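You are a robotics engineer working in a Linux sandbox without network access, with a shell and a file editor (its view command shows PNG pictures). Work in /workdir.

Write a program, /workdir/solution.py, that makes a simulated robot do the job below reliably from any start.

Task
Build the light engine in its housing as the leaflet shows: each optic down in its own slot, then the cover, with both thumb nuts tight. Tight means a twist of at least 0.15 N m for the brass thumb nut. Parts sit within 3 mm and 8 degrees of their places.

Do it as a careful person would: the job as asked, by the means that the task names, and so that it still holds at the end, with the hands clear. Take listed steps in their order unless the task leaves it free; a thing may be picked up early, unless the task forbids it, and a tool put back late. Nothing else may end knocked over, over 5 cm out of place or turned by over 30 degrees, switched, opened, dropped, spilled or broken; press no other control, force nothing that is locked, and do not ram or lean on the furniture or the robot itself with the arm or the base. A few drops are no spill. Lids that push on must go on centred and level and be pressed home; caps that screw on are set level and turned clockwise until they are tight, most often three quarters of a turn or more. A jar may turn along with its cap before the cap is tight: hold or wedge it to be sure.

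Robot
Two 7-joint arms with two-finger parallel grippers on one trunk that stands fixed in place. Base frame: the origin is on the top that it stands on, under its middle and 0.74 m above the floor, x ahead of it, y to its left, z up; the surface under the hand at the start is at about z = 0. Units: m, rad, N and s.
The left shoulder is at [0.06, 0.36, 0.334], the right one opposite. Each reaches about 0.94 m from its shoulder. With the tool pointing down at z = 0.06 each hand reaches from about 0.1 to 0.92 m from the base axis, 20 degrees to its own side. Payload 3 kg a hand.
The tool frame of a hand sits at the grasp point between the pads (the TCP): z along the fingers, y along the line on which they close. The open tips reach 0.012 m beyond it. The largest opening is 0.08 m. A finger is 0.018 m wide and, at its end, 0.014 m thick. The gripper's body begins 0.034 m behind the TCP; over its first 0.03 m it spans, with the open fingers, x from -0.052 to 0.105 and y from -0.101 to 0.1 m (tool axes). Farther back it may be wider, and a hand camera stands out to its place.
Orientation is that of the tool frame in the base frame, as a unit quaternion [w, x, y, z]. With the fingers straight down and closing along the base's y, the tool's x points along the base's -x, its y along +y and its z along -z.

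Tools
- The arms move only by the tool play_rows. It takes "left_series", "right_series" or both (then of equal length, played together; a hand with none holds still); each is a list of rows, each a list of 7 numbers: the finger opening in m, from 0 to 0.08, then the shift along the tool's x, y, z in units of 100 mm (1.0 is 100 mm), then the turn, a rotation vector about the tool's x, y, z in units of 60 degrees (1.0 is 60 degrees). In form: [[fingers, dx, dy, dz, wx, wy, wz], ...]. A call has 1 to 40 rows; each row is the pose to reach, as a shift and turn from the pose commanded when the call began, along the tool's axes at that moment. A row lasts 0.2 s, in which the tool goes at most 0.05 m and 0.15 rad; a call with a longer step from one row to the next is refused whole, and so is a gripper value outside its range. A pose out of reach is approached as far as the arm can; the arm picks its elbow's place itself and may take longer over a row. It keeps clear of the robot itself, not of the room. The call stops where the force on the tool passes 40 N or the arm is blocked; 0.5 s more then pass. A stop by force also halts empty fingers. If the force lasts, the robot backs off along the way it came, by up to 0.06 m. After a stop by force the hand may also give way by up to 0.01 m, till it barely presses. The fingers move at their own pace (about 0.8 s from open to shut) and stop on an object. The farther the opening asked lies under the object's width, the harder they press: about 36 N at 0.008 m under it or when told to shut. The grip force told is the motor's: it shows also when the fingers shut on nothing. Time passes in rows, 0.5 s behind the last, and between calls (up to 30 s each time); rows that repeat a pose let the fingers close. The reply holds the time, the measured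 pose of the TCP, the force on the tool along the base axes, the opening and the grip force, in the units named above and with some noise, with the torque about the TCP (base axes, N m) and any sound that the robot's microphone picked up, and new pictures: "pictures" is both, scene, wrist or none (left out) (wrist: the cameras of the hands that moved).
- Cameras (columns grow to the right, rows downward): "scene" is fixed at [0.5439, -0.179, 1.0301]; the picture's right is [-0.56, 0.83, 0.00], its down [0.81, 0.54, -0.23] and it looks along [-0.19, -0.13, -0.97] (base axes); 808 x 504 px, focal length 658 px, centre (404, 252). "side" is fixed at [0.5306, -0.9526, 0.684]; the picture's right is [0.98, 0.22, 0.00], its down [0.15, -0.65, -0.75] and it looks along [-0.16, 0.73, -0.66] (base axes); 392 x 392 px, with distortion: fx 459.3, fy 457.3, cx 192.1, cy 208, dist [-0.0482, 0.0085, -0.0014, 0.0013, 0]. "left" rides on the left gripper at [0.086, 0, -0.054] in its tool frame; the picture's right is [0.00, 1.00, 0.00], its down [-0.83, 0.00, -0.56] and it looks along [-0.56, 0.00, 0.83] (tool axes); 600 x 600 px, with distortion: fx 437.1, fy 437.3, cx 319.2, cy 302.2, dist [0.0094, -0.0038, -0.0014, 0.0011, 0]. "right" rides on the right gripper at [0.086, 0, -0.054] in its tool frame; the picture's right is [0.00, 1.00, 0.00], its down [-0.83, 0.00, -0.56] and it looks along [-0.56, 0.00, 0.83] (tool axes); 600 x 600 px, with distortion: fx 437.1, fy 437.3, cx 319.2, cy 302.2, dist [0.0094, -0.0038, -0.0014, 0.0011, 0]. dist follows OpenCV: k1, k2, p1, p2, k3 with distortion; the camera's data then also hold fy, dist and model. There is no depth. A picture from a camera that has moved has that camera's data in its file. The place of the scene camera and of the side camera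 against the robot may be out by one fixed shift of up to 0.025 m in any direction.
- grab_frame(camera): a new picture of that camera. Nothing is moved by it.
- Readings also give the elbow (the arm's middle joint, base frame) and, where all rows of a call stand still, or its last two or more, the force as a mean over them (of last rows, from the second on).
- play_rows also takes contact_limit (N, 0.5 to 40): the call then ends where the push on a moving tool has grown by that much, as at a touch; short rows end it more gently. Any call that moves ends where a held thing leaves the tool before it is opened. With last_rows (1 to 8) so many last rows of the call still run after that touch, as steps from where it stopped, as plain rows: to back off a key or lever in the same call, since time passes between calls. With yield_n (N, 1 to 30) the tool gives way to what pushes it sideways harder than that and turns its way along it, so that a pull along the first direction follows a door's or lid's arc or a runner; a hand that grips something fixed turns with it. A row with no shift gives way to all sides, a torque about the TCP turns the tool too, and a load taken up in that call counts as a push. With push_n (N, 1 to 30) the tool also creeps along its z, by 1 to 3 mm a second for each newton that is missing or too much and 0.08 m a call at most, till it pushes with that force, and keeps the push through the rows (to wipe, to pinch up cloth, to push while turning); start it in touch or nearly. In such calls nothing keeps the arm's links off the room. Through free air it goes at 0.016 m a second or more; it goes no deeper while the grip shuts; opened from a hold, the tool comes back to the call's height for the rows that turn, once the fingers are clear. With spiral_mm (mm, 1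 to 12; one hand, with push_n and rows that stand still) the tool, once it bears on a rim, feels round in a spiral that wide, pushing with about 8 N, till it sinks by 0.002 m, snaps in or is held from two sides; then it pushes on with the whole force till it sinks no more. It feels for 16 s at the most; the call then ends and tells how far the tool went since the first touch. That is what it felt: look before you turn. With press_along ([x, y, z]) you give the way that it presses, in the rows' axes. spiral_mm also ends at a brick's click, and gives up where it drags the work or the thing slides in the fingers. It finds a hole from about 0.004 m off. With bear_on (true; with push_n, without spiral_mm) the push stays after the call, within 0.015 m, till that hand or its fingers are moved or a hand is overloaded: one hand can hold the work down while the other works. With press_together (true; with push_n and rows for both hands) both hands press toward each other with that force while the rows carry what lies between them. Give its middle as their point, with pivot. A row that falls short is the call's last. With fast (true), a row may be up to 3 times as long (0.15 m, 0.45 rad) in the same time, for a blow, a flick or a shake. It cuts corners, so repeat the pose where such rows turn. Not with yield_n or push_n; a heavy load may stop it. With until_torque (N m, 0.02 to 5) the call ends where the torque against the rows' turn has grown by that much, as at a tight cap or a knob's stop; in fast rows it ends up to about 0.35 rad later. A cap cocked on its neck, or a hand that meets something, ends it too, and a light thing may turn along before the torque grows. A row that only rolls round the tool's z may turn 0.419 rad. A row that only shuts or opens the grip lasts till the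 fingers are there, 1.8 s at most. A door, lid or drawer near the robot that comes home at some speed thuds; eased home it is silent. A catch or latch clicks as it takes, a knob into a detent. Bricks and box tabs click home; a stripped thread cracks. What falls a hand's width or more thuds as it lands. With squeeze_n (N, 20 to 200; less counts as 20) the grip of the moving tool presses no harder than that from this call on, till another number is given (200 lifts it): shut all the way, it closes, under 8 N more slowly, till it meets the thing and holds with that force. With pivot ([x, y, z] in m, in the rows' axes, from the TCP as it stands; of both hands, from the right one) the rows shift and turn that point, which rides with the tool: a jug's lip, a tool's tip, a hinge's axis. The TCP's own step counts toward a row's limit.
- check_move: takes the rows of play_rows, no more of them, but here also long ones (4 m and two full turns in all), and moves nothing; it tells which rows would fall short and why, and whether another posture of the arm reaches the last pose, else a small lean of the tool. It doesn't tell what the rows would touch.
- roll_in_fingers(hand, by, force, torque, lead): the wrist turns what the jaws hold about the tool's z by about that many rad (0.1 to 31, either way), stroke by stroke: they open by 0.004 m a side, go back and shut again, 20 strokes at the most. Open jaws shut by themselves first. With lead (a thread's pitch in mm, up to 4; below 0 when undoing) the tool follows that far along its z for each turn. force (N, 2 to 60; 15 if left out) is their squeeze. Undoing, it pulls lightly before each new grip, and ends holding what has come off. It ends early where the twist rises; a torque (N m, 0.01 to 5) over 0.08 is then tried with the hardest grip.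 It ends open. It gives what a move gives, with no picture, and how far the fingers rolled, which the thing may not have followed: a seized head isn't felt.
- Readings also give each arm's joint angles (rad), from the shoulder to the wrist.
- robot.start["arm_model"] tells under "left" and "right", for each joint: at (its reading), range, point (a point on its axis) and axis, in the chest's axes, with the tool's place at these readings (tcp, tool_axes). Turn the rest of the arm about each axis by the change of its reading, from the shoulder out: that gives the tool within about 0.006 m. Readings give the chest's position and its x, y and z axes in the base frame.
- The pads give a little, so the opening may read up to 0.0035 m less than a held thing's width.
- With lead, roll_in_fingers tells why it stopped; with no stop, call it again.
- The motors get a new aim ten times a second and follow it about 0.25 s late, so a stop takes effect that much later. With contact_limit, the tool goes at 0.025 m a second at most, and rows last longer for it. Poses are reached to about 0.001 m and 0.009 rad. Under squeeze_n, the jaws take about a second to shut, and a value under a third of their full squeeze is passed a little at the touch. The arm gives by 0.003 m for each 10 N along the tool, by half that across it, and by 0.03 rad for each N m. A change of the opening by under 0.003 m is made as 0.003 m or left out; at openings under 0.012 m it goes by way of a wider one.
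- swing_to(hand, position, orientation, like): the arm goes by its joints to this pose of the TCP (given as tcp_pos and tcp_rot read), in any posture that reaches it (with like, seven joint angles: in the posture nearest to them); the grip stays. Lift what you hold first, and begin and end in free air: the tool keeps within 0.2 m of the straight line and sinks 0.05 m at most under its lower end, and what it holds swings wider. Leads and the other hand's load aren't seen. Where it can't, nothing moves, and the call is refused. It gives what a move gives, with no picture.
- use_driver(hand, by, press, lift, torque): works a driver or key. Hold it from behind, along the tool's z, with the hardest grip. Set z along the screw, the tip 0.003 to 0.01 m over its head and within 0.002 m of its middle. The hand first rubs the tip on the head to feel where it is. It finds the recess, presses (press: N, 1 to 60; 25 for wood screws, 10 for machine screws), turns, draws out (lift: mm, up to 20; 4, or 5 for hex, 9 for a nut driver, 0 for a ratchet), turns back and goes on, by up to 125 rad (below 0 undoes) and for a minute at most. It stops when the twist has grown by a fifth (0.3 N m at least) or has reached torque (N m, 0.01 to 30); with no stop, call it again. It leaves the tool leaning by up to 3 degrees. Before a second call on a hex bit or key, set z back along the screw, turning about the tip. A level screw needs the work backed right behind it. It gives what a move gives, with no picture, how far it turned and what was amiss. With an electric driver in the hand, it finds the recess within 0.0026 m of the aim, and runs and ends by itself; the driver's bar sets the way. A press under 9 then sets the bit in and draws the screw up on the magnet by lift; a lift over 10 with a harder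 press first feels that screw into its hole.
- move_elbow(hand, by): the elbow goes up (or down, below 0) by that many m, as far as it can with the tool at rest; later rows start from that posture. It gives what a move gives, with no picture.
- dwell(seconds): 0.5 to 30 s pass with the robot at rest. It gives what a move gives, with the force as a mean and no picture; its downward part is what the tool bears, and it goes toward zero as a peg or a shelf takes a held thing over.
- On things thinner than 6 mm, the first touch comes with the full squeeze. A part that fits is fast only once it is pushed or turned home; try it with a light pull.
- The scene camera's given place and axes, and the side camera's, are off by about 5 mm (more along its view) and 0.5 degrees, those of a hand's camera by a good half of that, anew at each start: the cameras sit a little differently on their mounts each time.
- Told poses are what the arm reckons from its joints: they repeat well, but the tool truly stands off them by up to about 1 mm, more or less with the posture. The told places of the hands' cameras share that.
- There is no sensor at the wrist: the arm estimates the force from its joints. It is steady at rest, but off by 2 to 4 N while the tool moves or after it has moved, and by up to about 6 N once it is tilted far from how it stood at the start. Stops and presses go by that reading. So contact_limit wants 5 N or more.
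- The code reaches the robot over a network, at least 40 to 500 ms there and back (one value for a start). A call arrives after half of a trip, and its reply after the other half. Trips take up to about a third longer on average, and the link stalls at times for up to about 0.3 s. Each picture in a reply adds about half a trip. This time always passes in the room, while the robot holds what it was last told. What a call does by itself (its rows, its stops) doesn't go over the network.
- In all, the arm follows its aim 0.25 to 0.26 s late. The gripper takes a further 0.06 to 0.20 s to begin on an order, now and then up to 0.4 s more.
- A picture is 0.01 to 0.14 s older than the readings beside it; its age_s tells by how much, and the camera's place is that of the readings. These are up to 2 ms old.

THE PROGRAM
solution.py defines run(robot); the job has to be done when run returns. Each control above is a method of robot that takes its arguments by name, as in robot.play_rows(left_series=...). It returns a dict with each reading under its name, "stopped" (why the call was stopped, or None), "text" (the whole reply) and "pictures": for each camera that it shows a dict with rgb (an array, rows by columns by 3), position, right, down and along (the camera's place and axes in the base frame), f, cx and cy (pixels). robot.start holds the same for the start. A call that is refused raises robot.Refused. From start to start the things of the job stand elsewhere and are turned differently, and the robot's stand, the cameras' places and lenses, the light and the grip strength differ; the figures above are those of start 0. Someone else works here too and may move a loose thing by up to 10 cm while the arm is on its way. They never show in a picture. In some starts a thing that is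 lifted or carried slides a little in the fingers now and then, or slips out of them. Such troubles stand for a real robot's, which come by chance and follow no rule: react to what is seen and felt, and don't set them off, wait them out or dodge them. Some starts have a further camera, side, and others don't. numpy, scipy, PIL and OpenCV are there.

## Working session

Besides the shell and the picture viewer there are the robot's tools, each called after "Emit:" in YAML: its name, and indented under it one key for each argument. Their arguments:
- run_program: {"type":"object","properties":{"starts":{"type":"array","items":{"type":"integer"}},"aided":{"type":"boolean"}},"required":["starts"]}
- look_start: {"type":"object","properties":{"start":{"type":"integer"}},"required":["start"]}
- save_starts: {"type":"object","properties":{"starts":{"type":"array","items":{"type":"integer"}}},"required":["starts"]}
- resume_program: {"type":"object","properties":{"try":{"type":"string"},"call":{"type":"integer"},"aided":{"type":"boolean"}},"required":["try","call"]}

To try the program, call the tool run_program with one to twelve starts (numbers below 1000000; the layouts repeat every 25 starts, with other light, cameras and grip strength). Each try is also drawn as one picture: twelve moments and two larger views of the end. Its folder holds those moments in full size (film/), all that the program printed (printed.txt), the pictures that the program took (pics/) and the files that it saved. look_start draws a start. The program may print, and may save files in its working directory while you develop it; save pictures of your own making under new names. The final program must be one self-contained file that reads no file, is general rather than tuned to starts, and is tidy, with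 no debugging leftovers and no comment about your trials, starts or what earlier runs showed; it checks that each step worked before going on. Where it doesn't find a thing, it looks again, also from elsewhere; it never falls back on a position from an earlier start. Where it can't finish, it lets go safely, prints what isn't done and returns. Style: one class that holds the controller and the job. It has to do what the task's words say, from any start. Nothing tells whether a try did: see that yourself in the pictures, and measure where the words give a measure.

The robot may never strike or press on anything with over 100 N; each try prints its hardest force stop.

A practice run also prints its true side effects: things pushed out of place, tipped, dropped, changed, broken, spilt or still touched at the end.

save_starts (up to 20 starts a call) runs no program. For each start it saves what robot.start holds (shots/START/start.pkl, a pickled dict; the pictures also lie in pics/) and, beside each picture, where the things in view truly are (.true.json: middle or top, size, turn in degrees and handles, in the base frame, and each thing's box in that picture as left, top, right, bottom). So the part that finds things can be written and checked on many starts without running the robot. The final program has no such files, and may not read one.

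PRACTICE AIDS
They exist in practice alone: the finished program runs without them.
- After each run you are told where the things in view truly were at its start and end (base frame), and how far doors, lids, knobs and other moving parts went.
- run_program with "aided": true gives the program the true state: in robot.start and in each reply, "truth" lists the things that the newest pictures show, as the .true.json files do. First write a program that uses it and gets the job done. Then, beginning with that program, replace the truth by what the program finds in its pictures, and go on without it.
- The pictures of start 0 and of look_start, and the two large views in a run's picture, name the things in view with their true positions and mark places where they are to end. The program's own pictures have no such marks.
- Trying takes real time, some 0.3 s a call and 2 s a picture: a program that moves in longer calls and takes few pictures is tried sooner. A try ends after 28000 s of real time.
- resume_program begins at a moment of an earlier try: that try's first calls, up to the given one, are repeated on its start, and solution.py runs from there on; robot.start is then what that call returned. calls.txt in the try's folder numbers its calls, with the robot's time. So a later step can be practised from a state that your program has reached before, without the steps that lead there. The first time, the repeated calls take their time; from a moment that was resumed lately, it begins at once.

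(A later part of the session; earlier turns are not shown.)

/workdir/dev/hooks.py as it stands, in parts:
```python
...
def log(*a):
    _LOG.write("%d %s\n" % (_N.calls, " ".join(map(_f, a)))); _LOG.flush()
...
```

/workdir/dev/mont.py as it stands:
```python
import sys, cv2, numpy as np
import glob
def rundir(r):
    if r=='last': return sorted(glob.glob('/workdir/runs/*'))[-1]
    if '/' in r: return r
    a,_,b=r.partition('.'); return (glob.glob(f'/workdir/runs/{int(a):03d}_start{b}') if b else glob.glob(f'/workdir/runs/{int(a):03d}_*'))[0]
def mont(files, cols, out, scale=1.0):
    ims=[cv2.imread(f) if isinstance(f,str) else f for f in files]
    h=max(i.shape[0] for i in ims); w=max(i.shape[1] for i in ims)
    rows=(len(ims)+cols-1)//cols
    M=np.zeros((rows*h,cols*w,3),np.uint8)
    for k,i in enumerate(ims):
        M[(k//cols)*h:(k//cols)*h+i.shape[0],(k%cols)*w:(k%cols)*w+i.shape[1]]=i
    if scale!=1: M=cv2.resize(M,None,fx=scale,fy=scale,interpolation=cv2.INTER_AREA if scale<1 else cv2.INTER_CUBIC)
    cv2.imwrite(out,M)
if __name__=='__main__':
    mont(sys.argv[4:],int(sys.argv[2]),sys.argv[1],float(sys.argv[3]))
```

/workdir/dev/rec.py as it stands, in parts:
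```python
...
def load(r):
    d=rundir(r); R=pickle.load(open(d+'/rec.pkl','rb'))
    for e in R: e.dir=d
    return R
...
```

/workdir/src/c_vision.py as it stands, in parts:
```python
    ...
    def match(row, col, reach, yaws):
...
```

```bash
cd /workdir && python3 - <<'EOF'
import pickle,glob
f=sorted(glob.glob('shots/*/start.pkl'))[0]
s=pickle.load(open(f,'rb'))
print(s['arm_model']['right']['range'])
EOF
cat dev/rec.py | head -40; python3 dev/rec.py 50.89 3 500 658 668 707; grep -h "option .* cover" runs/0{43,46,50}_*/log.txt | awk '{print $3, $(NF-5),$(NF-4),$(NF-3),$(NF-2),$(NF-1),$NF}' | sort | uniq -c
```

```text
[[-2.86234, 2.86234], [-1.72788, 1.72788], [-2.86234, 2.86234], [0.10472, 3.03687], [-2.86234, 2.86234], [-0.57596, 3.12414], [-3.64774, 2.07694]]
import sys; sys.path.insert(0,'/workdir/dev')
from off import *
from mont import rundir
_idx={}
def image_of(d,v):
    if d not in _idx: _idx[d]=[(f,np.array(json.load(open(f))['position'])*1e3) for f in sorted(glob.glob(d+'/pics/*.json'),key=lambda f:int(f.split('/')[-1].split('_')[0]))]
    c=[f for f,p in _idx[d] if norm(p-v.told[:3,3])<.01 and '/000_' not in f]
    if len(c)>1 and hasattr(v,'sum'): c=[f for f in c if int(cv2.imread(f[:-5]+'.png').sum())==v.sum] or c
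    return cv2.imread(c[0][:-5]+'.png')[...,::-1].astype(np.float32)
def load(r):
    d=rundir(r); R=pickle.load(open(d+'/rec.pkl','rb'))
    for e in R: e.dir=d
    return R
def views(e):
    vs=[Record(**vars(v),image=image_of(e.dir,v)) for v in e.views]
    for v in vs: v.mask=np.zeros(v.image.shape[:2],np.float32)
    return vs
def form(e): return KINDS[e.name].shape if e.name in KINDS else {'housing':HOUSING,'leaflet':LEAFLET}.get(e.name,e.form)
def crop(e,pose=None,size=400,f=None):
    v=views(e)[-1]; f=f or form(e); pose=e.out if pose is None else pose
    px=project(v,carry(pose,f.points)).clip(0,v.image.shape[1::-1]); c=(px.min(0)+px.max(0))/2; h=max(np.ptp(px,axis=0).max()*.65,30); z=size/2/h
    M=np.array([[z,0,size/2-z*c[0]],[0,z,size/2-z*c[1]]]); im=cv2.warpAffine((255*(v.image[...,::-1]/255)**.8).clip(0,255).astype(np.uint8),M,(size,size),flags=cv2.INTER_CUBIC)
    for p in outline_samples(v,f,pose,joined([e.covered,v.robot])).pixels: cv2.circle(im,tuple(np.round((M[:,:2]@p+M[:,2])*4).astype(int).tolist()),3,(0,255,0),-1,8,2)
    im=im[::-1,::-1].copy(); cv2.putText(im,f"{e.dir.split('/')[-1]}:{e.call} {e.name} {getattr(e,'support',0):.2f}",(3,14),0,.5,(0,255,255),1); return im
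if __name__=='__main__':
    # rec.py run cols size call[:name] ...
    R=load(sys.argv[1]); ims=[]
    for a in sys.argv[4:]:
        c,_,n=a.partition(':'); es=[e for e in R if e.op=='fit' and e.call==int(c) and (n in e.name if n else e.name not in('housing','rack'))]
        ims.append(crop(es[-1],size=int(sys.argv[3])))
    mont(ims,int(sys.argv[2]),'/workdir/view/m1.png')
      1 left [-28, 354, 70, -62, 0, 0]
      1 left [-28, 355, 70, -62, 0, 0]
      1 left [-45, 292, 53, -96, 22, 29]
      1 left [-60, 635, 70, -120, 0, 0]
      2 left [-60, 648, 72, 60, -4, 14]
      1 left [-60, 661, 71, -120, 0, 0]
      1 left [-61, 610, 70, 61, 0, 0]
      1 left [-61, 610, 71, -119, 0, 0]
      1 left [-61, 610, 72, -119, 4, -14]
      2 left [-61, 623, 70, 61, 0, 0]
      1 left [-61, 635, 70, 61, 0, 0]
      1 right [24, 363, 70, 66, 0, 0]
      1 right [26, 358, 69, -116, 0, 0]
      1 right [26, 358, 71, -116, 0, 0]
      1 right [26, 358, 74, 64, 28, 10]
      1 right [26, 359, 72, 64, 14, 5]
      2 right [28, 354, 70, -118, 0, 0]
      4 right [28, 354, 70, 62, 0, 0]
      1 right [28, 354, 71, -118, 0, 0]
      2 right [28, 354, 71, 62, 0, 0]
      1 right [28, 354, 72, 62, -14, -4]
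      1 right [28, 354, 72, 62, 14, 4]
      1 right [28, 354, 73, 62, 14, 4]
      1 right [28, 355, 70, 62, 0, 0]
      1 right [32, 347, 71, 58, 0, 0]
      1 right [32, 349, 71, 57, 0, 0]
      1 right [34, 346, 73, 56, 15, 3]
      1 right [36, 343, 70, 54, 0, 0]
      1 right [36, 344, 70, 54, 0, 0]
      1 right [40, 340, 73, 49, -30, -2]
      1 right [44, 338, 70, 46, 0, 0]
      1 right [44, 339, 70, 46, 0, 0]
      1 right [44, 339, 71, 46, 0, 0]
      1 right [44, 339, 73, -134, 15, 0]
      2 right [45, 339, 71, 45, 0, 0]
      1 right [60, 469, 20, -75, -8, -13]
      1 right [61, 463, 19, -76, -8, -13]Traceback (most recent call last):
  File "/workdir/dev/rec.py", line 30, in <module>
    ims.append(crop(es[-1],size=int(sys.argv[3])))
                    ~~^^^^
IndexError: list index out of range
```

View /workdir/view/m1.png

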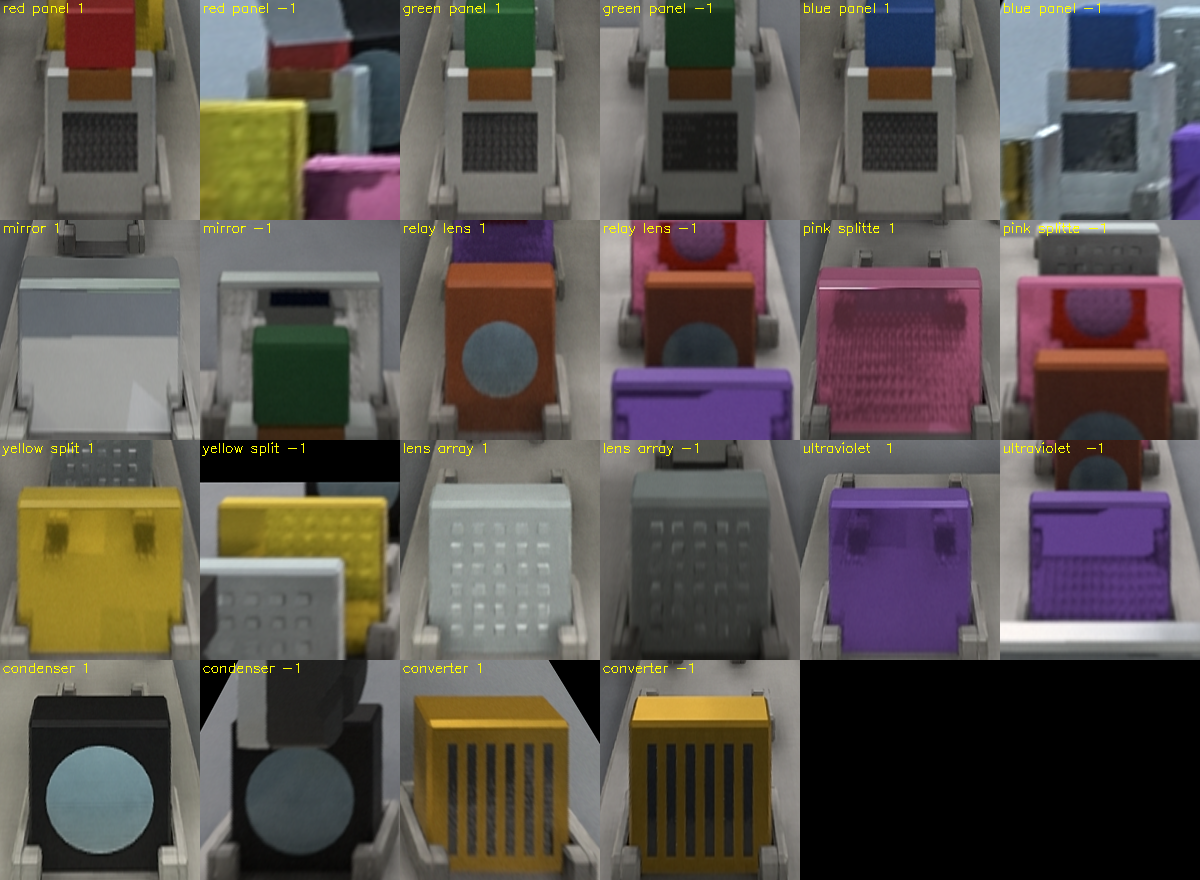

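```bash
cd /workdir && cat > dev/cov.py <<'EOF'
import glob,re,sys
for f in sorted(sum((glob.glob('/workdir/runs/%03d_start*/log.txt'%int(r)) for r in sys.argv[1:]),[])):
    on=False; out=[]
    for l in open(f):
        m=re.match(r'(\d+) option (\w+) ([a-z ]+) \d.* (\[[^\[]*\])$',l)
        if m:
            on=m[3]=='cover'
            if on: out.append('| %s %s %s'%(m[1],m[2][0],m[4]))
        if not on: continue
        m=re.match(r'\d+ locate cover (\S+) (\d+) .*\[(\S+) (\S+) .* (\S+)\]$',l)
        if m: out.append('loc %s (%s %s)'%(m[1],m[3],m[4]))
        m=re.match(r'\d+ lowered (\S+)',l)
        if m: out.append('%.1f'%float(m[1]))
    if out: print(f.split('/')[-2].replace('_start','.')[1:],*out)
EOF
python3 dev/cov.py 43 46 50; python3 dev/rec.py 50.89 3 500 658 668:housing 698
```

```text
43.50 | 508 r [26, 358, 69, -116, 0, 0] loc 0.67 (-2.03 0.93) 14.0 13.7 13.5 13.8 13.4 13.7 3.9
43.52 | 402 r [24, 363, 70, 66, 0, 0] loc 0.92 (1.36 0.54) | 422 r [26, 359, 72, 64, 14, 5] loc 0.83 (-0.08 -0.04) 11.5 0.4
43.55 | 747 r [45, 339, 71, 45, 0, 0] loc 0.89 (-0.04 1.55) | 770 r [45, 339, 71, 45, 0, 0] loc 0.97 (-0.32 -0.26) 0.0
43.57 | 638 r [32, 349, 71, 57, 0, 0] loc 0.96 (-3.03 -3.07) -0.2
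43.61 | 553 r [44, 338, 70, 46, 0, 0] loc 0.96 (0.24 0.51) 1.0
43.63 | 560 r [61, 463, 19, -76, -8, -13] loc 0.77 (0.80 -1.16) 0.5 | 590 r [40, 340, 73, 49, -30, -2] loc 0.96 (-0.28 0.51) 0.2
43.64 | 605 r [36, 343, 70, 54, 0, 0] loc 0.94 (-0.32 0.51) 0.1
43.68 | 436 r [28, 355, 70, 62, 0, 0] loc 0.91 (2.14 0.61) 11.6 0.4
43.70 | 506 l [-61, 610, 72, -119, 4, -14] loc 0.95 (1.83 0.58) 12.6 1.6
43.72 | 467 l [-61, 623, 70, 61, 0, 0] loc 0.94 (-1.13 0.46) 0.5
43.76 | 829 l [-28, 354, 70, -62, 0, 0] loc 0.97 (-0.83 -0.54) 0.6
46.53 | 591 l [-60, 635, 70, -120, 0, 0] loc 0.93 (0.37 -0.71) 0.5
46.54 | 544 r [28, 354, 70, 62, 0, 0] loc 0.94 (-0.12 0.06) 0.6
46.56 | 462 r [28, 354, 70, 62, 0, 0] loc 0.90 (1.48 -0.39) | 494 r [28, 354, 70, -118, 0, 0] loc 0.91 (-0.67 -0.15) 0.9
46.58 | 961 r [28, 354, 70, 62, 0, 0] loc 0.93 (-0.29 0.13) 0.7
46.59 | 940 r [28, 354, 70, -118, 0, 0] loc 0.97 (-0.28 -0.15) 0.2
46.60 | 645 r [28, 354, 72, 62, 14, 4] loc 0.92 (-1.02 -0.54) 0.4
46.62 | 584 r [26, 358, 74, 64, 28, 10] loc 0.95 (-0.32 -0.25) 0.0
46.65 | 780 l [-61, 623, 70, 61, 0, 0] loc 0.92 (-0.64 -0.53) 6.7 0.2
46.66 | 594 r [28, 354, 70, 62, 0, 0] loc 0.97 (1.30 -0.39) 0.4
46.67 | 619 l [-61, 610, 70, 61, 0, 0] loc 0.97 (0.49 -0.02) 7.6 0.6
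46.69 | 473 l [-60, 648, 72, 60, -4, 14] | 517 l [-60, 648, 72, 60, -4, 14] loc 0.97 (0.38 0.38) 0.5
46.73 | 518 l [-61, 635, 70, 61, 0, 0] loc 0.90 (0.01 -0.65) | 584 l [-45, 292, 53, -96, 22, 29] loc 0.51 (-0.04 0.29) -1.4 | 655 r [28, 354, 72, 62, -14, -4] loc 0.96 (-0.09 -0.52) 0.8
50.101 | 920 l [-28, 355, 70, -62, 0, 0] loc 0.97 (2.19 -0.78) 1.1
50.74 | 649 r [28, 354, 73, 62, 14, 4] loc 0.81 (1.70 0.54) 13.0 0.6
50.75 | 717 r [26, 358, 71, -116, 0, 0] loc 0.97 (0.09 -0.97) 11.2 -0.2
50.77 | 511 l [-60, 661, 71, -120, 0, 0] loc 0.96 (-0.55 -0.73) 0.5
50.80 | 731 r [44, 339, 70, 46, 0, 0] loc 0.79 (1.80 0.32) 13.0 1.2
50.82 | 475 r [32, 347, 71, 58, 0, 0] loc 0.90 (0.17 -2.14) 0.5
50.86 | 555 r [44, 339, 71, 46, 0, 0] loc 0.92 (0.38 0.09) -0.2 | 601 r [44, 339, 73, -134, 15, 0] loc 0.98 (0.10 0.10) 0.7
50.88 | 589 r [60, 469, 20, -75, -8, -13] loc 0.79 (-1.31 1.92) 0.3 | 616 r [34, 346, 73, 56, 15, 3] loc 0.96 (-0.08 -0.32) -0.2
50.89 | 656 r [36, 344, 70, 54, 0, 0] loc 0.79 (-0.25 0.31) 13.1 12.8 12.4 12.7 12.3 12.2 11.8 11.8 -0.1
50.93 | 517 r [28, 354, 71, 62, 0, 0] loc 0.07 (-0.39 -1.65) | 539 r [28, 354, 71, -118, 0, 0] loc 0.82 (0.32 0.63) 0.7
50.95 | 527 l [-61, 610, 71, -119, 0, 0] loc 0.82 (0.90 0.11) 0.8
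50.96 | 445 r [28, 354, 71, 62, 0, 0] loc 0.89 (0.88 -0.84) 0.8
```

View /workdir/view/m1.png

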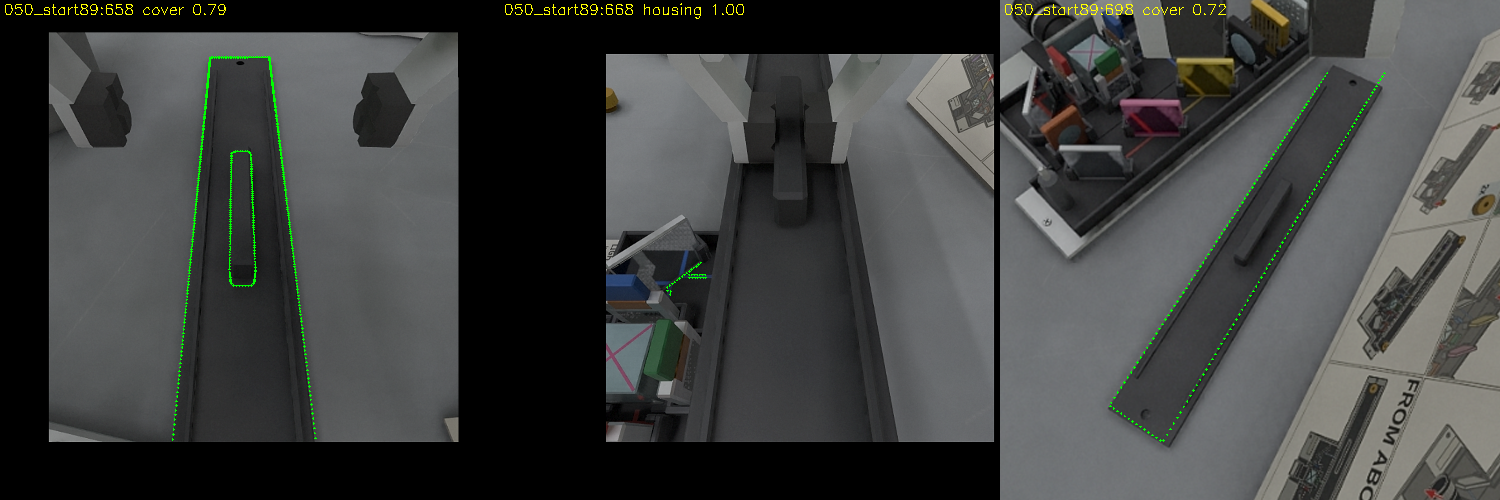

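```bash
cd /workdir && cat src/c_vision.py
```

```text
# ---------------------------------------------------------------- vision


def project(view, points, frame=None):
    """Pixels of points in the base frame."""
    frame = view.frame if frame is None else frame
    local = (points - frame[:3, 3]) @ frame[:3, :3]
    depth = np.maximum(local[..., 2], 1.0)
    x, y = local[..., 0] / depth, local[..., 1] / depth
    k1, k2, p1, p2, k3 = view.dist
    u, v = np.clip(x, -1, 1), np.clip(y, -1, 1)
    r = u * u + v * v
    gain = 1 + r * (k1 + r * (k2 + r * k3))
    return np.stack([view.fx * (x * gain + 2 * p1 * u * v + p2 * (r + 2 * u * u)) + view.cx,
                     view.fy * (y * gain + p1 * (r + 2 * v * v) + 2 * p2 * u * v) + view.cy], axis=-1)


def inside(view, pixels, border=3):
    size = np.array(view.image.shape[1::-1])
    return ((pixels > border) & (pixels < size - 1 - border)).all(axis=-1)


def colours_at(image, pixels):
    return cv2.remap(image, pixels.astype(np.float32), None, cv2.INTER_LINEAR,
                     borderMode=cv2.BORDER_REPLICATE)


def tones(ratios):
    """Lightness and two hues, all of them zero for the bare table."""
    red, green, blue = np.moveaxis(np.log((np.asarray(ratios, np.float32) + .25) / 1.25), -1, 0)
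    return np.stack([(red + green + blue) / 3, 2 * (red - green), red + green - 2 * blue], axis=-1)


def table_colour(view, covered):
    """The commonest colour of the bench in front of the robot."""
    points = np.array(list(product(range(100, 600, 10), range(-450, 450, 10), [0.0])))
    points = points[inside(view, project(view, points))]
    points = points[~blocked(view.frame[:3, 3], points, covered).any(axis=0)]
    colours = colours_at(view.image, project(view, points)[None]) if len(points) > 50 else view.image
    return np.median(colours, axis=(0, 1)) + .1


def plan_view(view, centre, radius, cell, covered):
    """The picture laid onto the table, as tones; what the covered boxes hide is blanked."""
    steps = np.arange(-int(radius / cell), int(radius / cell) + 1) * cell
    grid = np.stack(np.broadcast_arrays(centre[0] + steps, centre[1] + steps[:, None], 0.0), axis=-1)
    eye = view.frame[:3, 3]
    pixels = project(view, grid)
    seen = inside(view, pixels) & (norm(grid[..., :2] - eye[:2], axis=-1) < 1.7 * eye[2])
    thin = max(1, round(4 / cell))
    clear = seen[::thin, ::thin].copy()
    clear[clear] = ~blocked(eye, grid[::thin, ::thin][clear], covered, 3.0).any(axis=0)
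    seen &= np.kron(clear, np.ones((thin, thin), bool))[:len(steps), :len(steps)]
    if seen.sum() < 100:
        return None
    blur = max(.4, .4 * cell * view.fx / eye[2])
    flat = colours_at(cv2.GaussianBlur(view.image, (0, 0), blur), pixels)
    values = tones(flat / view.table)
    bare = seen & (np.abs(values[..., 0]) < .4) & (norm(values[..., 1:], axis=-1) < .12)
    window = (int(120 / cell),) * 2
    share = cv2.blur(bare.astype(np.float32), window)[..., None]
    values -= cv2.blur(values * bare[..., None], window) / (share + .02)
    return Record(values=values * seen[..., None], grid=grid, cell=cell, eye=eye, seen=seen)


def sketch(form, pose, plan, anchor, half):
    """Draws a shape as the plan view would show it; gives its tones and the area around it."""
    image = np.zeros((2 * half + 1, 2 * half + 1, 4), np.float32)
    eye = plan.eye
    points = carry(pose, form.points)
    cast = eye[:2] + (points[:, :2] - eye[:2]) * eye[2] / np.maximum(eye[2] - points[:, 2:], 20)
    pixels = np.round(((cast - anchor) / plan.cell + half) * 16).astype(np.int32)
    cuts = np.cumsum([len(s.points) for s in form.solids])[:-1]
    groups, heights = np.split(pixels, cuts), np.split(points[:, 2], cuts)
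    lit, shaded = tones(np.multiply.outer([1, .55], [s.colour for s in form.solids])).tolist()
    centres = carry(pose, form.frames[:, :3, 3])
    for index in np.argsort(centres[:, 2] - .001 * norm(centres - eye, axis=1)):
        corners = groups[index]
        if form.solids[index].outline == "plain":
            cv2.fillConvexPoly(image, cv2.convexHull(corners), (*shaded[index], 1), cv2.LINE_8, 4)
            corners = corners[heights[index] > heights[index].max() - 2]
        cv2.fillConvexPoly(image, cv2.convexHull(corners), (*lit[index], 1), cv2.LINE_8, 4)
    area = cv2.dilate(image[..., 3], cv2.getStructuringElement(cv2.MORPH_ELLIPSE, (9, 9)))
    return cv2.GaussianBlur(image[..., :3], (0, 0), .6), area


def detect(view, form, centre, radius, covered, rest=np.eye(4), sweep=360):
    """Seeks a shape that lies on the table as in rest, turned by up to sweep degrees.

    Gives (likeness, pose) pairs, the best first.
    """
    points = carry(rest, form.points)
    size, height = norm(points[:, :2], axis=1).max(), min(points[:, 2].max(), 50)
    cell = float(np.clip(size / 20, 1.5, 5))
    half = int((size + 1.2 * points[:, 2].max()) / cell) + 6
    tile = int(np.clip(3 * cell * view.frame[2, 3] / height, 20, 250) / cell)
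    plan = plan_view(view, centre, radius + (half + 2) * cell, cell, covered)
    if plan is None:
        return []
    energy = np.sum(plan.values ** 2, axis=-1)
    weight = np.where(plan.seen, 1, min(1, 30 / size)).astype(np.float32)
    stir = cv2.blur(energy, (int(size / cell) + 1,) * 2)
    last = len(energy) - half - 1

    def match(row, col, reach, yaws):
        top, left = max(row - reach, half), max(col - reach, half)
        window = np.s_[top - half:min(row + reach, last) + half + 1,
                       left - half:min(col + reach, last) + half + 1]
        anchor, found = plan.grid[row, col, :2], []
        for yaw in yaws:
            image, area = sketch(form, level(*anchor, 0, yaw) @ rest, plan, anchor, half)
            shared = cv2.matchTemplate(plan.values[window], image, cv2.TM_CCORR)
            total = (cv2.matchTemplate(energy[window], area, cv2.TM_CCORR)
                     + cv2.matchTemplate(weight[window], np.sum(image ** 2, axis=-1), cv2.TM_CCORR))
            _, best, _, (x, y) = cv2.minMaxLoc(2 * shared / total)
            found.append((best, top + y, left + x, yaw))
        return max(found)

    pace = float(np.clip(1200 / size, 7.5, 22.5))
    starts = range(min(half + tile, len(energy) // 2), last + tile, 2 * tile)
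    turns = np.arange(0, np.clip(form.period, 1, sweep), pace)
    rough = [match(min(row, last), min(col, last), tile, turns)
             for row, col in product(starts, repeat=2)
             if stir[max(row - tile, 0):row + tile, max(col - tile, 0):col + tile].max() > .012]
    results = []
    for _, row, col, yaw in sorted(rough, reverse=True)[:4]:
        likeness, row, col, yaw = match(row, col, 6, yaw + pace * np.linspace(-.75, .75, 7))
        results.append((likeness, level(*plan.grid[row, col], yaw) @ rest))
    return sorted(results, key=lambda result: -result[0])


def detect_leaflet(views, housing):
    """The pose behind the housing with paper on the sheet's lower half and none around it."""
    dice = np.random.default_rng(0)
    spots = dice.uniform((-260, -50, 0), (260, 150, 0), (500, 3))
    on_sheet, spots = (np.abs(spots[:, 0]) < 210) & (spots[:, 1] > 0), carry(EASEL, spots)
    maps = []
    for view in views:
        light, red, yellow = np.moveaxis(tones(cv2.blur(view.image, (3, 3)) / view.table), -1, 0)
        paper, table = (yellow > .15) & (np.abs(red) < .3), (yellow < .08) & (np.abs(light) < .25)
        maps.append(np.pad(np.dstack([paper, table])[1:-1, 1:-1], ((1, 1), (1, 1), (0, 0))))
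    best = np.array([-60.0, 190, 0, 0])
    for scale in (1, .4, .15, .05):
        trials = best + scale * dice.standard_normal((1000, 4)) * (80, 60, 0, 8)
        points = np.array([carry(housing @ level(*trial), spots) for trial in trials])
        paper, table = np.moveaxis(sum(colours_at(np.float32(marks), project(view, points))
                                       for view, marks in zip(views, maps)), -1, 0)
        best = trials[np.argmax(np.where(on_sheet, paper - .5 * table, -paper).sum(axis=1))]
    return housing @ level(*best)


def outline_samples(view, form, pose, covered):
    """Visible points on the outlines of a shape's solids, with their outward normals."""
    points, tangents, owners = [], [], []
    for index, piece in enumerate(form.solids):
        if not piece.outline:
            continue
        corners = project(view, carry(pose, piece.points))
        ring = cv2.convexHull(corners.astype(np.float32), returnPoints=False)[:, 0]
        starts, ends = piece.points[ring], piece.points[np.roll(ring, -1)]
        lengths = norm(ends - starts, axis=1)
        pitch = 4 * distance(pose @ piece.frame, view.frame) / view.fx
        marks = np.arange(pitch / 2, lengths.sum(), pitch)
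        side = np.searchsorted(np.cumsum(lengths), marks)
        share = ((np.cumsum(lengths)[side] - marks) / lengths[side])[:, None]
        keep = (lengths[side] > 11.5) | (piece.outline == "plain")
        points.append((starts[side] * share + ends[side] * (1 - share))[keep])
        tangents.append(unit(ends - starts)[side][keep])
        owners.append(np.full(keep.sum(), index))
    points, tangents, owners = map(np.concatenate, (points, tangents, owners))
    world, eye = carry(pose, points), view.frame[:3, 3]
    pixels = project(view, world)
    normals = unit(project(view, carry(pose, points + tangents)) - pixels)[:, ::-1] * (1, -1)
    own = blocked(eye, world, boxes_of(form, pose), -.05)
    own[owners, np.arange(len(owners))] = False
    keep = inside(view, pixels) & ~own.any(axis=0) & ((world - eye) @ view.frame[:3, 2] > 20)
    keep[keep] = ~blocked(eye, world[keep] + 2 * unit(eye - world[keep]), covered, .5).any(axis=0)
    return Record(points=points[keep], tangents=tangents[keep], pixels=pixels[keep], normals=normals[keep],
                  outlines=np.array([s.outline for s in form.solids])[owners[keep]],
                  colours=np.array([s.colour for s in form.solids])[owners[keep]])


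def same_hue(seen, painted, faintest=.4):
    """Tells where colours in a picture may be those of a paint, in light or in shade."""
    seen, painted = tones(seen)[..., 1:], tones(painted)[..., 1:]
    depth = np.sum(seen * painted, axis=-1) / (np.sum(painted ** 2, axis=-1) + 1e-9)
    return norm(seen - np.clip(depth, faintest, 1.8)[..., None] * painted, axis=-1) < .4


def hues_agree(view, samples, form, pose):
    """Tells for each sample whether the right hue shows inside the outline, and a bold one ends there."""
    inner = samples.pixels[:, None] - np.c_[2:5] * samples.normals[:, None]
    outer = samples.pixels[:, None] + np.c_[4:16:2] * samples.normals[:, None]
    within, around = (colours_at(view.image, pixels) / view.table for pixels in (inner, outer))
    sides = ConvexHull(project(view, carry(pose, form.points))).equations
    beside = np.max(outer @ sides[:, :2].T + sides[:, 2], axis=-1) > 3
    spills = form.bold & (np.sum(beside & same_hue(around, form.tint, .6), axis=1) > 1)
    right = same_hue(within.mean(axis=1), samples.colours) | same_hue(within.mean(axis=1), form.tint)
    return right & ~spills | (samples.outlines != "plain")


def edge_strengths(view, samples, offsets):
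    """How sharply the picture changes at each offset along each sample's normal."""
    reach = np.r_[offsets[0] - 1, offsets[0] - .5, offsets, offsets[-1] + .5, offsets[-1] + 1]
    line = samples.pixels[:, None] + reach[:, None] * samples.normals[:, None]
    along = (samples.normals[:, ::-1] * (1, -1))[:, None]
    profile = np.mean([colours_at(view.image, line + k * along) for k in (-2, -1, 0, 1, 2)], axis=0)
    profile = np.sqrt(profile / view.table + .1)
    change = profile[:, :-4] - profile[:, 4:]
    lighter = change.mean(axis=2)
    strength = np.sqrt(lighter ** 2 + 2 * np.sum((change - lighter[..., None]) ** 2, axis=2))
    return np.where((samples.outlines == "bright")[:, None] & (lighter < 0), 0, strength)


def edge_peaks(strength, offsets):
    """The exact offset of each local maximum, and its worth from 0 to 1."""
    before, here, after = strength[:, :-2], strength[:, 1:-1], strength[:, 2:]
    peak = (here >= before) & (here > after) & (here > .012)
    exact = offsets[1:-1] + .25 * (before - after) / np.minimum(before - 2 * here + after, -1e-6) * peak
    rival = cv2.dilate(here, np.ones((1, 13), np.uint8))
    return exact, peak * here / (here + .03) * np.sqrt(here / (rival + 1e-6))


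def fit(views, form, pose, slack, covered):
    """Moves a shape until its outline lies on the edges in the pictures.

    slack holds the doubt about the pose along and about the base axes. In the result,
    support is the part of the outline that met an edge, share the part that met an
    unexplained edge of the right hue, and proof grows with the length of these.
    """
    pivot, slack = shift(*carry(pose, form.middle)), np.asarray(slack, float)
    dice = np.random.default_rng(0)
    step, result = np.zeros(6), Record(pose=pose, support=0.0, proof=0.0, share=0.0, count=0, matches=[])
    for stage in range(4):
        current = pivot @ nudge(step * slack) @ inv(pivot) @ pose
        seen = [(v, outline_samples(v, form, current, joined([covered, v.robot]))) for v in views]
        seen = [(view, samples) for view, samples in seen if len(samples.points)]
        if sum(len(samples.points) for _, samples in seen) < 12:
            return result
        moves = [pivot @ nudge((step + .01 * e) * slack) @ inv(pivot) @ pose for e in np.eye(6)]
        slopes = np.concatenate([
            np.stack([np.sum((project(view, carry(m, s.points)) - s.pixels) * s.normals, axis=1)
                      for m in moves], axis=1) * 100 for view, s in seen])
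        spread = (1.0, .3, 0, 0)[stage]
        reach = int(np.clip(2.5 * spread * norm(slopes, axis=1).max(), 6, 60))
        offsets = np.arange(-reach, reach + .1, .5)
        exact, worth = edge_peaks(np.concatenate([edge_strengths(*pair, offsets) for pair in seen]), offsets)
        rows, change = np.arange(len(worth)), np.zeros(6)
        for scale, blur in ((spread, 1.8), (spread / 3, 1.2), (spread / 8, .8)) if spread else ():
            field = np.max([np.roll(worth, k, axis=1) * np.exp(-(k / 2 / blur) ** 2 / 2)
                            for k in range(-8, 9)], axis=0)
            field[:, [0, -1]] = 0
            trials = np.vstack([change, change + scale * dice.standard_normal((3000, 6))])
            some = rows[::len(rows) // 300 + 1]
            cells = np.clip(np.round(2 * (trials @ slopes[some].T + reach)) - 1, 0, worth.shape[1] - 1)
            merit = field[some, cells.astype(int)].mean(axis=1)
            change = trials[np.argmax(merit - .004 * np.sum((step + trials)[:, slack > 0] ** 2, axis=1))]
        for width in (1.5, 1.0, .7, .7):
            misses = exact - (slopes @ change)[:, None]
            best = np.argmax(worth * np.exp(-(misses / (2 * width)) ** 2 / 2), axis=1)
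            miss, target = misses[rows, best], exact[rows, best]
            weight = worth[rows, best] / (1 + (miss / width) ** 2) ** 2
            normal = slopes.T @ (slopes * weight[:, None]) + np.eye(6)
            change = np.linalg.solve(normal, slopes.T @ (weight * target) - step)
        step = step + change
    met = (np.abs(miss) < 1.2) & (worth[rows, best] > .3)
    cuts = np.cumsum([len(samples.points) for _, samples in seen])[:-1]
    matches = [Record(view=view, points=s.points[ok], normals=s.normals[ok],
                      pixels=(s.pixels + offset[:, None] * s.normals)[ok])
               for (view, s), ok, offset in zip(seen, np.split(met, cuts), np.split(target, cuts))]
    hues = [hues_agree(*pair, form, current) for pair in seen]
    telling = [1 - hue * colours_at(view.mask, s.pixels[None])[0] for hue, (view, s) in zip(hues, seen)]
    sure = np.array([weight @ (ok & hue) for weight, ok, hue in zip(telling, np.split(met, cuts), hues)])
    told = np.array([weight.sum() for weight in telling])
    share = .7 * sure.sum() / (told.sum() + 10) + .3 * np.min((sure + 5) / (told + 8))
    return Record(pose=pivot @ nudge(step * slack) @ inv(pivot) @ pose, support=met.mean(),
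                  proof=told.sum() * (share - .45), share=share, count=len(met), matches=matches)


def convincing(form, found):
    """A grey shape needs more of its outline met than a coloured one, as chance gives it more."""
    return found.share > (.5 if form.bold else .6)


def silhouette(view, boxes):
    image = np.zeros(view.image.shape[:2], np.float32)
    for frame, half in zip(*boxes):
        points = carry(frame, LATTICE * (1.03 * half + .5))
        points = points[carry(inv(view.frame), points)[:, 2] > 10]
        if len(points):
            cv2.fillConvexPoly(image, cv2.convexHull(np.round(project(view, points)).astype(np.int32)), 1)
    return image


def near_hue(view, colour, faintest=.4):
    ratios = cv2.GaussianBlur(view.image, (0, 0), 1) / view.table
    return cv2.dilate(np.float32(same_hue(ratios, colour, faintest)), np.ones((7, 7)))


def masked(view, form, framed, filled, alike):
    """A view that makes little of the edges of the framed boxes and disregards the filled ones.

    A shape's bold tint counts even there, except in the boxes of things that are tinted alike.
    """
    mask = np.zeros(view.image.shape[:2], np.float32)
    for frame, half in zip(*framed):
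        corners = carry(frame, CORNERS * half)
        if carry(inv(view.frame), corners)[:, 2].min() > 10:
            pixels = np.round(project(view, corners)).astype(np.int32)
            cv2.polylines(mask, [pixels[[0, 1, 3, 2, 0, 4, 5, 1, 3, 7, 5, 4, 6, 2, 6, 7]]], False, .7, 3)
    mask = np.maximum(mask, silhouette(view, joined([filled, view.robot])))
    mask *= 1 - form.bold * near_hue(view, form.tint, .6)
    return Record(**{**vars(view), "mask": np.maximum(mask, silhouette(view, alike))})


def edge_maps(view, colour, blur):
    """For each of eight directions, how near each pixel lies to an edge of the colour across it."""
    tinted = near_hue(view, colour)
    telling = (tinted - bold(colour) * cv2.erode(tinted, np.ones((15, 15)))) * (1 - view.mask)
    down, right = np.gradient(np.sqrt(cv2.GaussianBlur(view.image, (0, 0), 1) / view.table + .1), axis=(0, 1))
    straight, skew = (cv2.GaussianBlur(term.sum(axis=2), (0, 0), 1.5)
                      for term in (right ** 2 - down ** 2, 2 * right * down))
    strength, direction = np.hypot(straight, skew) * telling, np.arctan2(skew, straight) / 2
    maps = []
    for way in np.arange(8) * np.pi / 8:
        edges = strength / (strength + 6e-5) * np.exp(-(np.sin(direction - way) / .3) ** 2)
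        near = cv2.GaussianBlur(cv2.dilate(edges, np.ones((int(blur) | 1,) * 2, np.uint8)), (0, 0), .6 * blur)
        maps.append((near - .7 * cv2.blur(near, (int(12 * blur),) * 2)) * (1 - view.mask))
    return np.pad(np.float32(maps)[:, 1:-1, 1:-1], ((0, 0), (1, 1), (1, 1)))


def rough_poses(views, form, centre, covered, turns, count):
    """Poses round a centre, turned in any of the given ways, whose outline lies near edges."""
    poses = [grounded(form, pose) for pose in turns]
    tiles = carry(shift(*centre[:2]), list(product((-80, 0, 80), (-80, 0, 80), [10])))
    grid = np.array(list(product(range(-38, 40, 4), range(-38, 40, 4), (-10, -2, 3, 9, 17, 44))))
    merits = np.zeros((len(tiles), len(poses), len(grid)), np.float32)
    for view in views:
        maps = edge_maps(view, form.solids[0].colour, 2.5 * view.fx / norm(view.frame[:3, 3] - centre))
        stride, strokes = (1, maps.shape[2]), []
        for pose in poses:
            samples = outline_samples(view, form, shift(*centre[:2]) @ pose, joined([]))
            some = np.arange(24) * len(samples.points) // 24
            strokes.append(carry(pose, [samples.points[some], (samples.points + samples.tangents)[some]]))
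        for tile, merit in zip(tiles, merits):
            starts, ends = np.moveaxis(project(view, tile + strokes), 1, 0)
            x, y = np.moveaxis(ends - starts, -1, 0)
            ways = np.round(np.arctan2(x, -y) * 8 / np.pi).astype(int) % 8
            offsets = np.round(starts - project(view, tile)).astype(int) @ stride + ways * maps[0].size
            anchors = np.round(project(view, tile + grid)).astype(int)
            seen, anchors = inside(view, anchors, 20), anchors @ stride
            for row, offset in zip(merit, offsets):
                row += maps.take(offset[:, None] + anchors, mode="clip").mean(axis=0) * seen
    best, spots = merits.max(axis=2), []
    for tile, index in zip(*np.unravel_index(np.argsort(-best, axis=None)[:3000], best.shape)):
        spot = tiles[tile] + grid[merits[tile, index].argmax()]
        if len(spots) < count and sum(norm((spot - other)[:2]) < 12 for other in spots) < 4:
            if rests_on(form, shift(*spot) @ poses[index], covered, 7):
                spots.append(spot)
                yield shift(*spot) @ poses[index]


def any_poses(views, form, centre, covered):
    """Rough poses of a shape that has fallen: lying flat, or turned any way."""
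    flat = [turn("z", yaw) @ rest for rest in rests_of(form) for yaw in range(0, 360, 8)]
    leaning = [nudge([0, 0, 0, *spin]) for spin in Rotation.random(2000, 0).as_rotvec(degrees=True)]
    return [*rough_poses(views, form, centre, covered, flat, 12),
            *rough_poses(views, form, centre, covered, leaning, 24)]


def flat_poses(form, pose, covered):
    """The poses over or under the given one in which a shape lies flat on something."""
    rests = (laid(form, pose, height) for height in SURFACES)
    return [rest for rest in rests if rests_on(form, rest, covered, 1)]


def settle(views, form, guesses, covered):
    """The best fit from any of the guesses, also tried in the quarter turns that look alike."""
    def best(poses, slack, earlier=()):
        fits = [*earlier, *(fit(views, form, pose, slack, covered) for pose in poses)]
        return sorted((found for found in fits if rests_on(form, found.pose, covered, 2.5)),
                      key=lambda found: -found.proof)

    def flat(poses):
        return [rest for pose in poses for rest in flat_poses(form, pose, covered)]

    size = np.ptp(form.points, axis=0)
    turns = [nudge([*form.middle, *quarter.as_rotvec(degrees=True)]) @ shift(*-form.middle)
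             for quarter in Rotation.create_group("O") if np.abs(np.abs(quarter.apply(size)) - size).max() < 11]
    dice, slack = np.random.default_rng(0), np.array([2, 2, 2.5, *[min(6, 400 / size.max())] * 3])
    fits = best(flat(guesses), slack * (1, 1, .2, .1, .1, 1), best(guesses, 1.3 * slack))
    fits = best([found.pose for found in fits[:6]], slack, fits)
    for _ in range(3):
        jolts = [shift(*form.middle) @ nudge(dice.normal(0, 1.3 * slack)) @ shift(*-form.middle)
                 for _ in range(8)]
        fits = best([found.pose @ jolt for found in fits[:2] for jolt in jolts], slack, fits)
        others = [found.pose @ other for found in fits[:1] for other in turns]
        fits = best(flat(others), slack * (1, 1, .2, .1, .1, 1), best(others, slack, fits))
    return (*best([found.pose for found in fits[:6]], .3 * slack), Record(pose=None, share=0.0, proof=0.0))[0]


def right_way_up(views, form, pose):
    """Corrects the pose of a lying objective: its foot is on top if it hides the ring's ribs."""
    over = shift(*form.middle) @ turn("y", 180) @ shift(*-form.middle)
    upright = max(pose, pose @ over, key=lambda way: way[2, 2])
    lines = carry(upright, RIB_LINES)
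    at_foot, beside = sum(np.diff(colours_at(view.image, project(view, lines)).mean(axis=2)).std(axis=1)
                          for view in views)
    return upright if at_foot > .55 * beside else upright @ over
```

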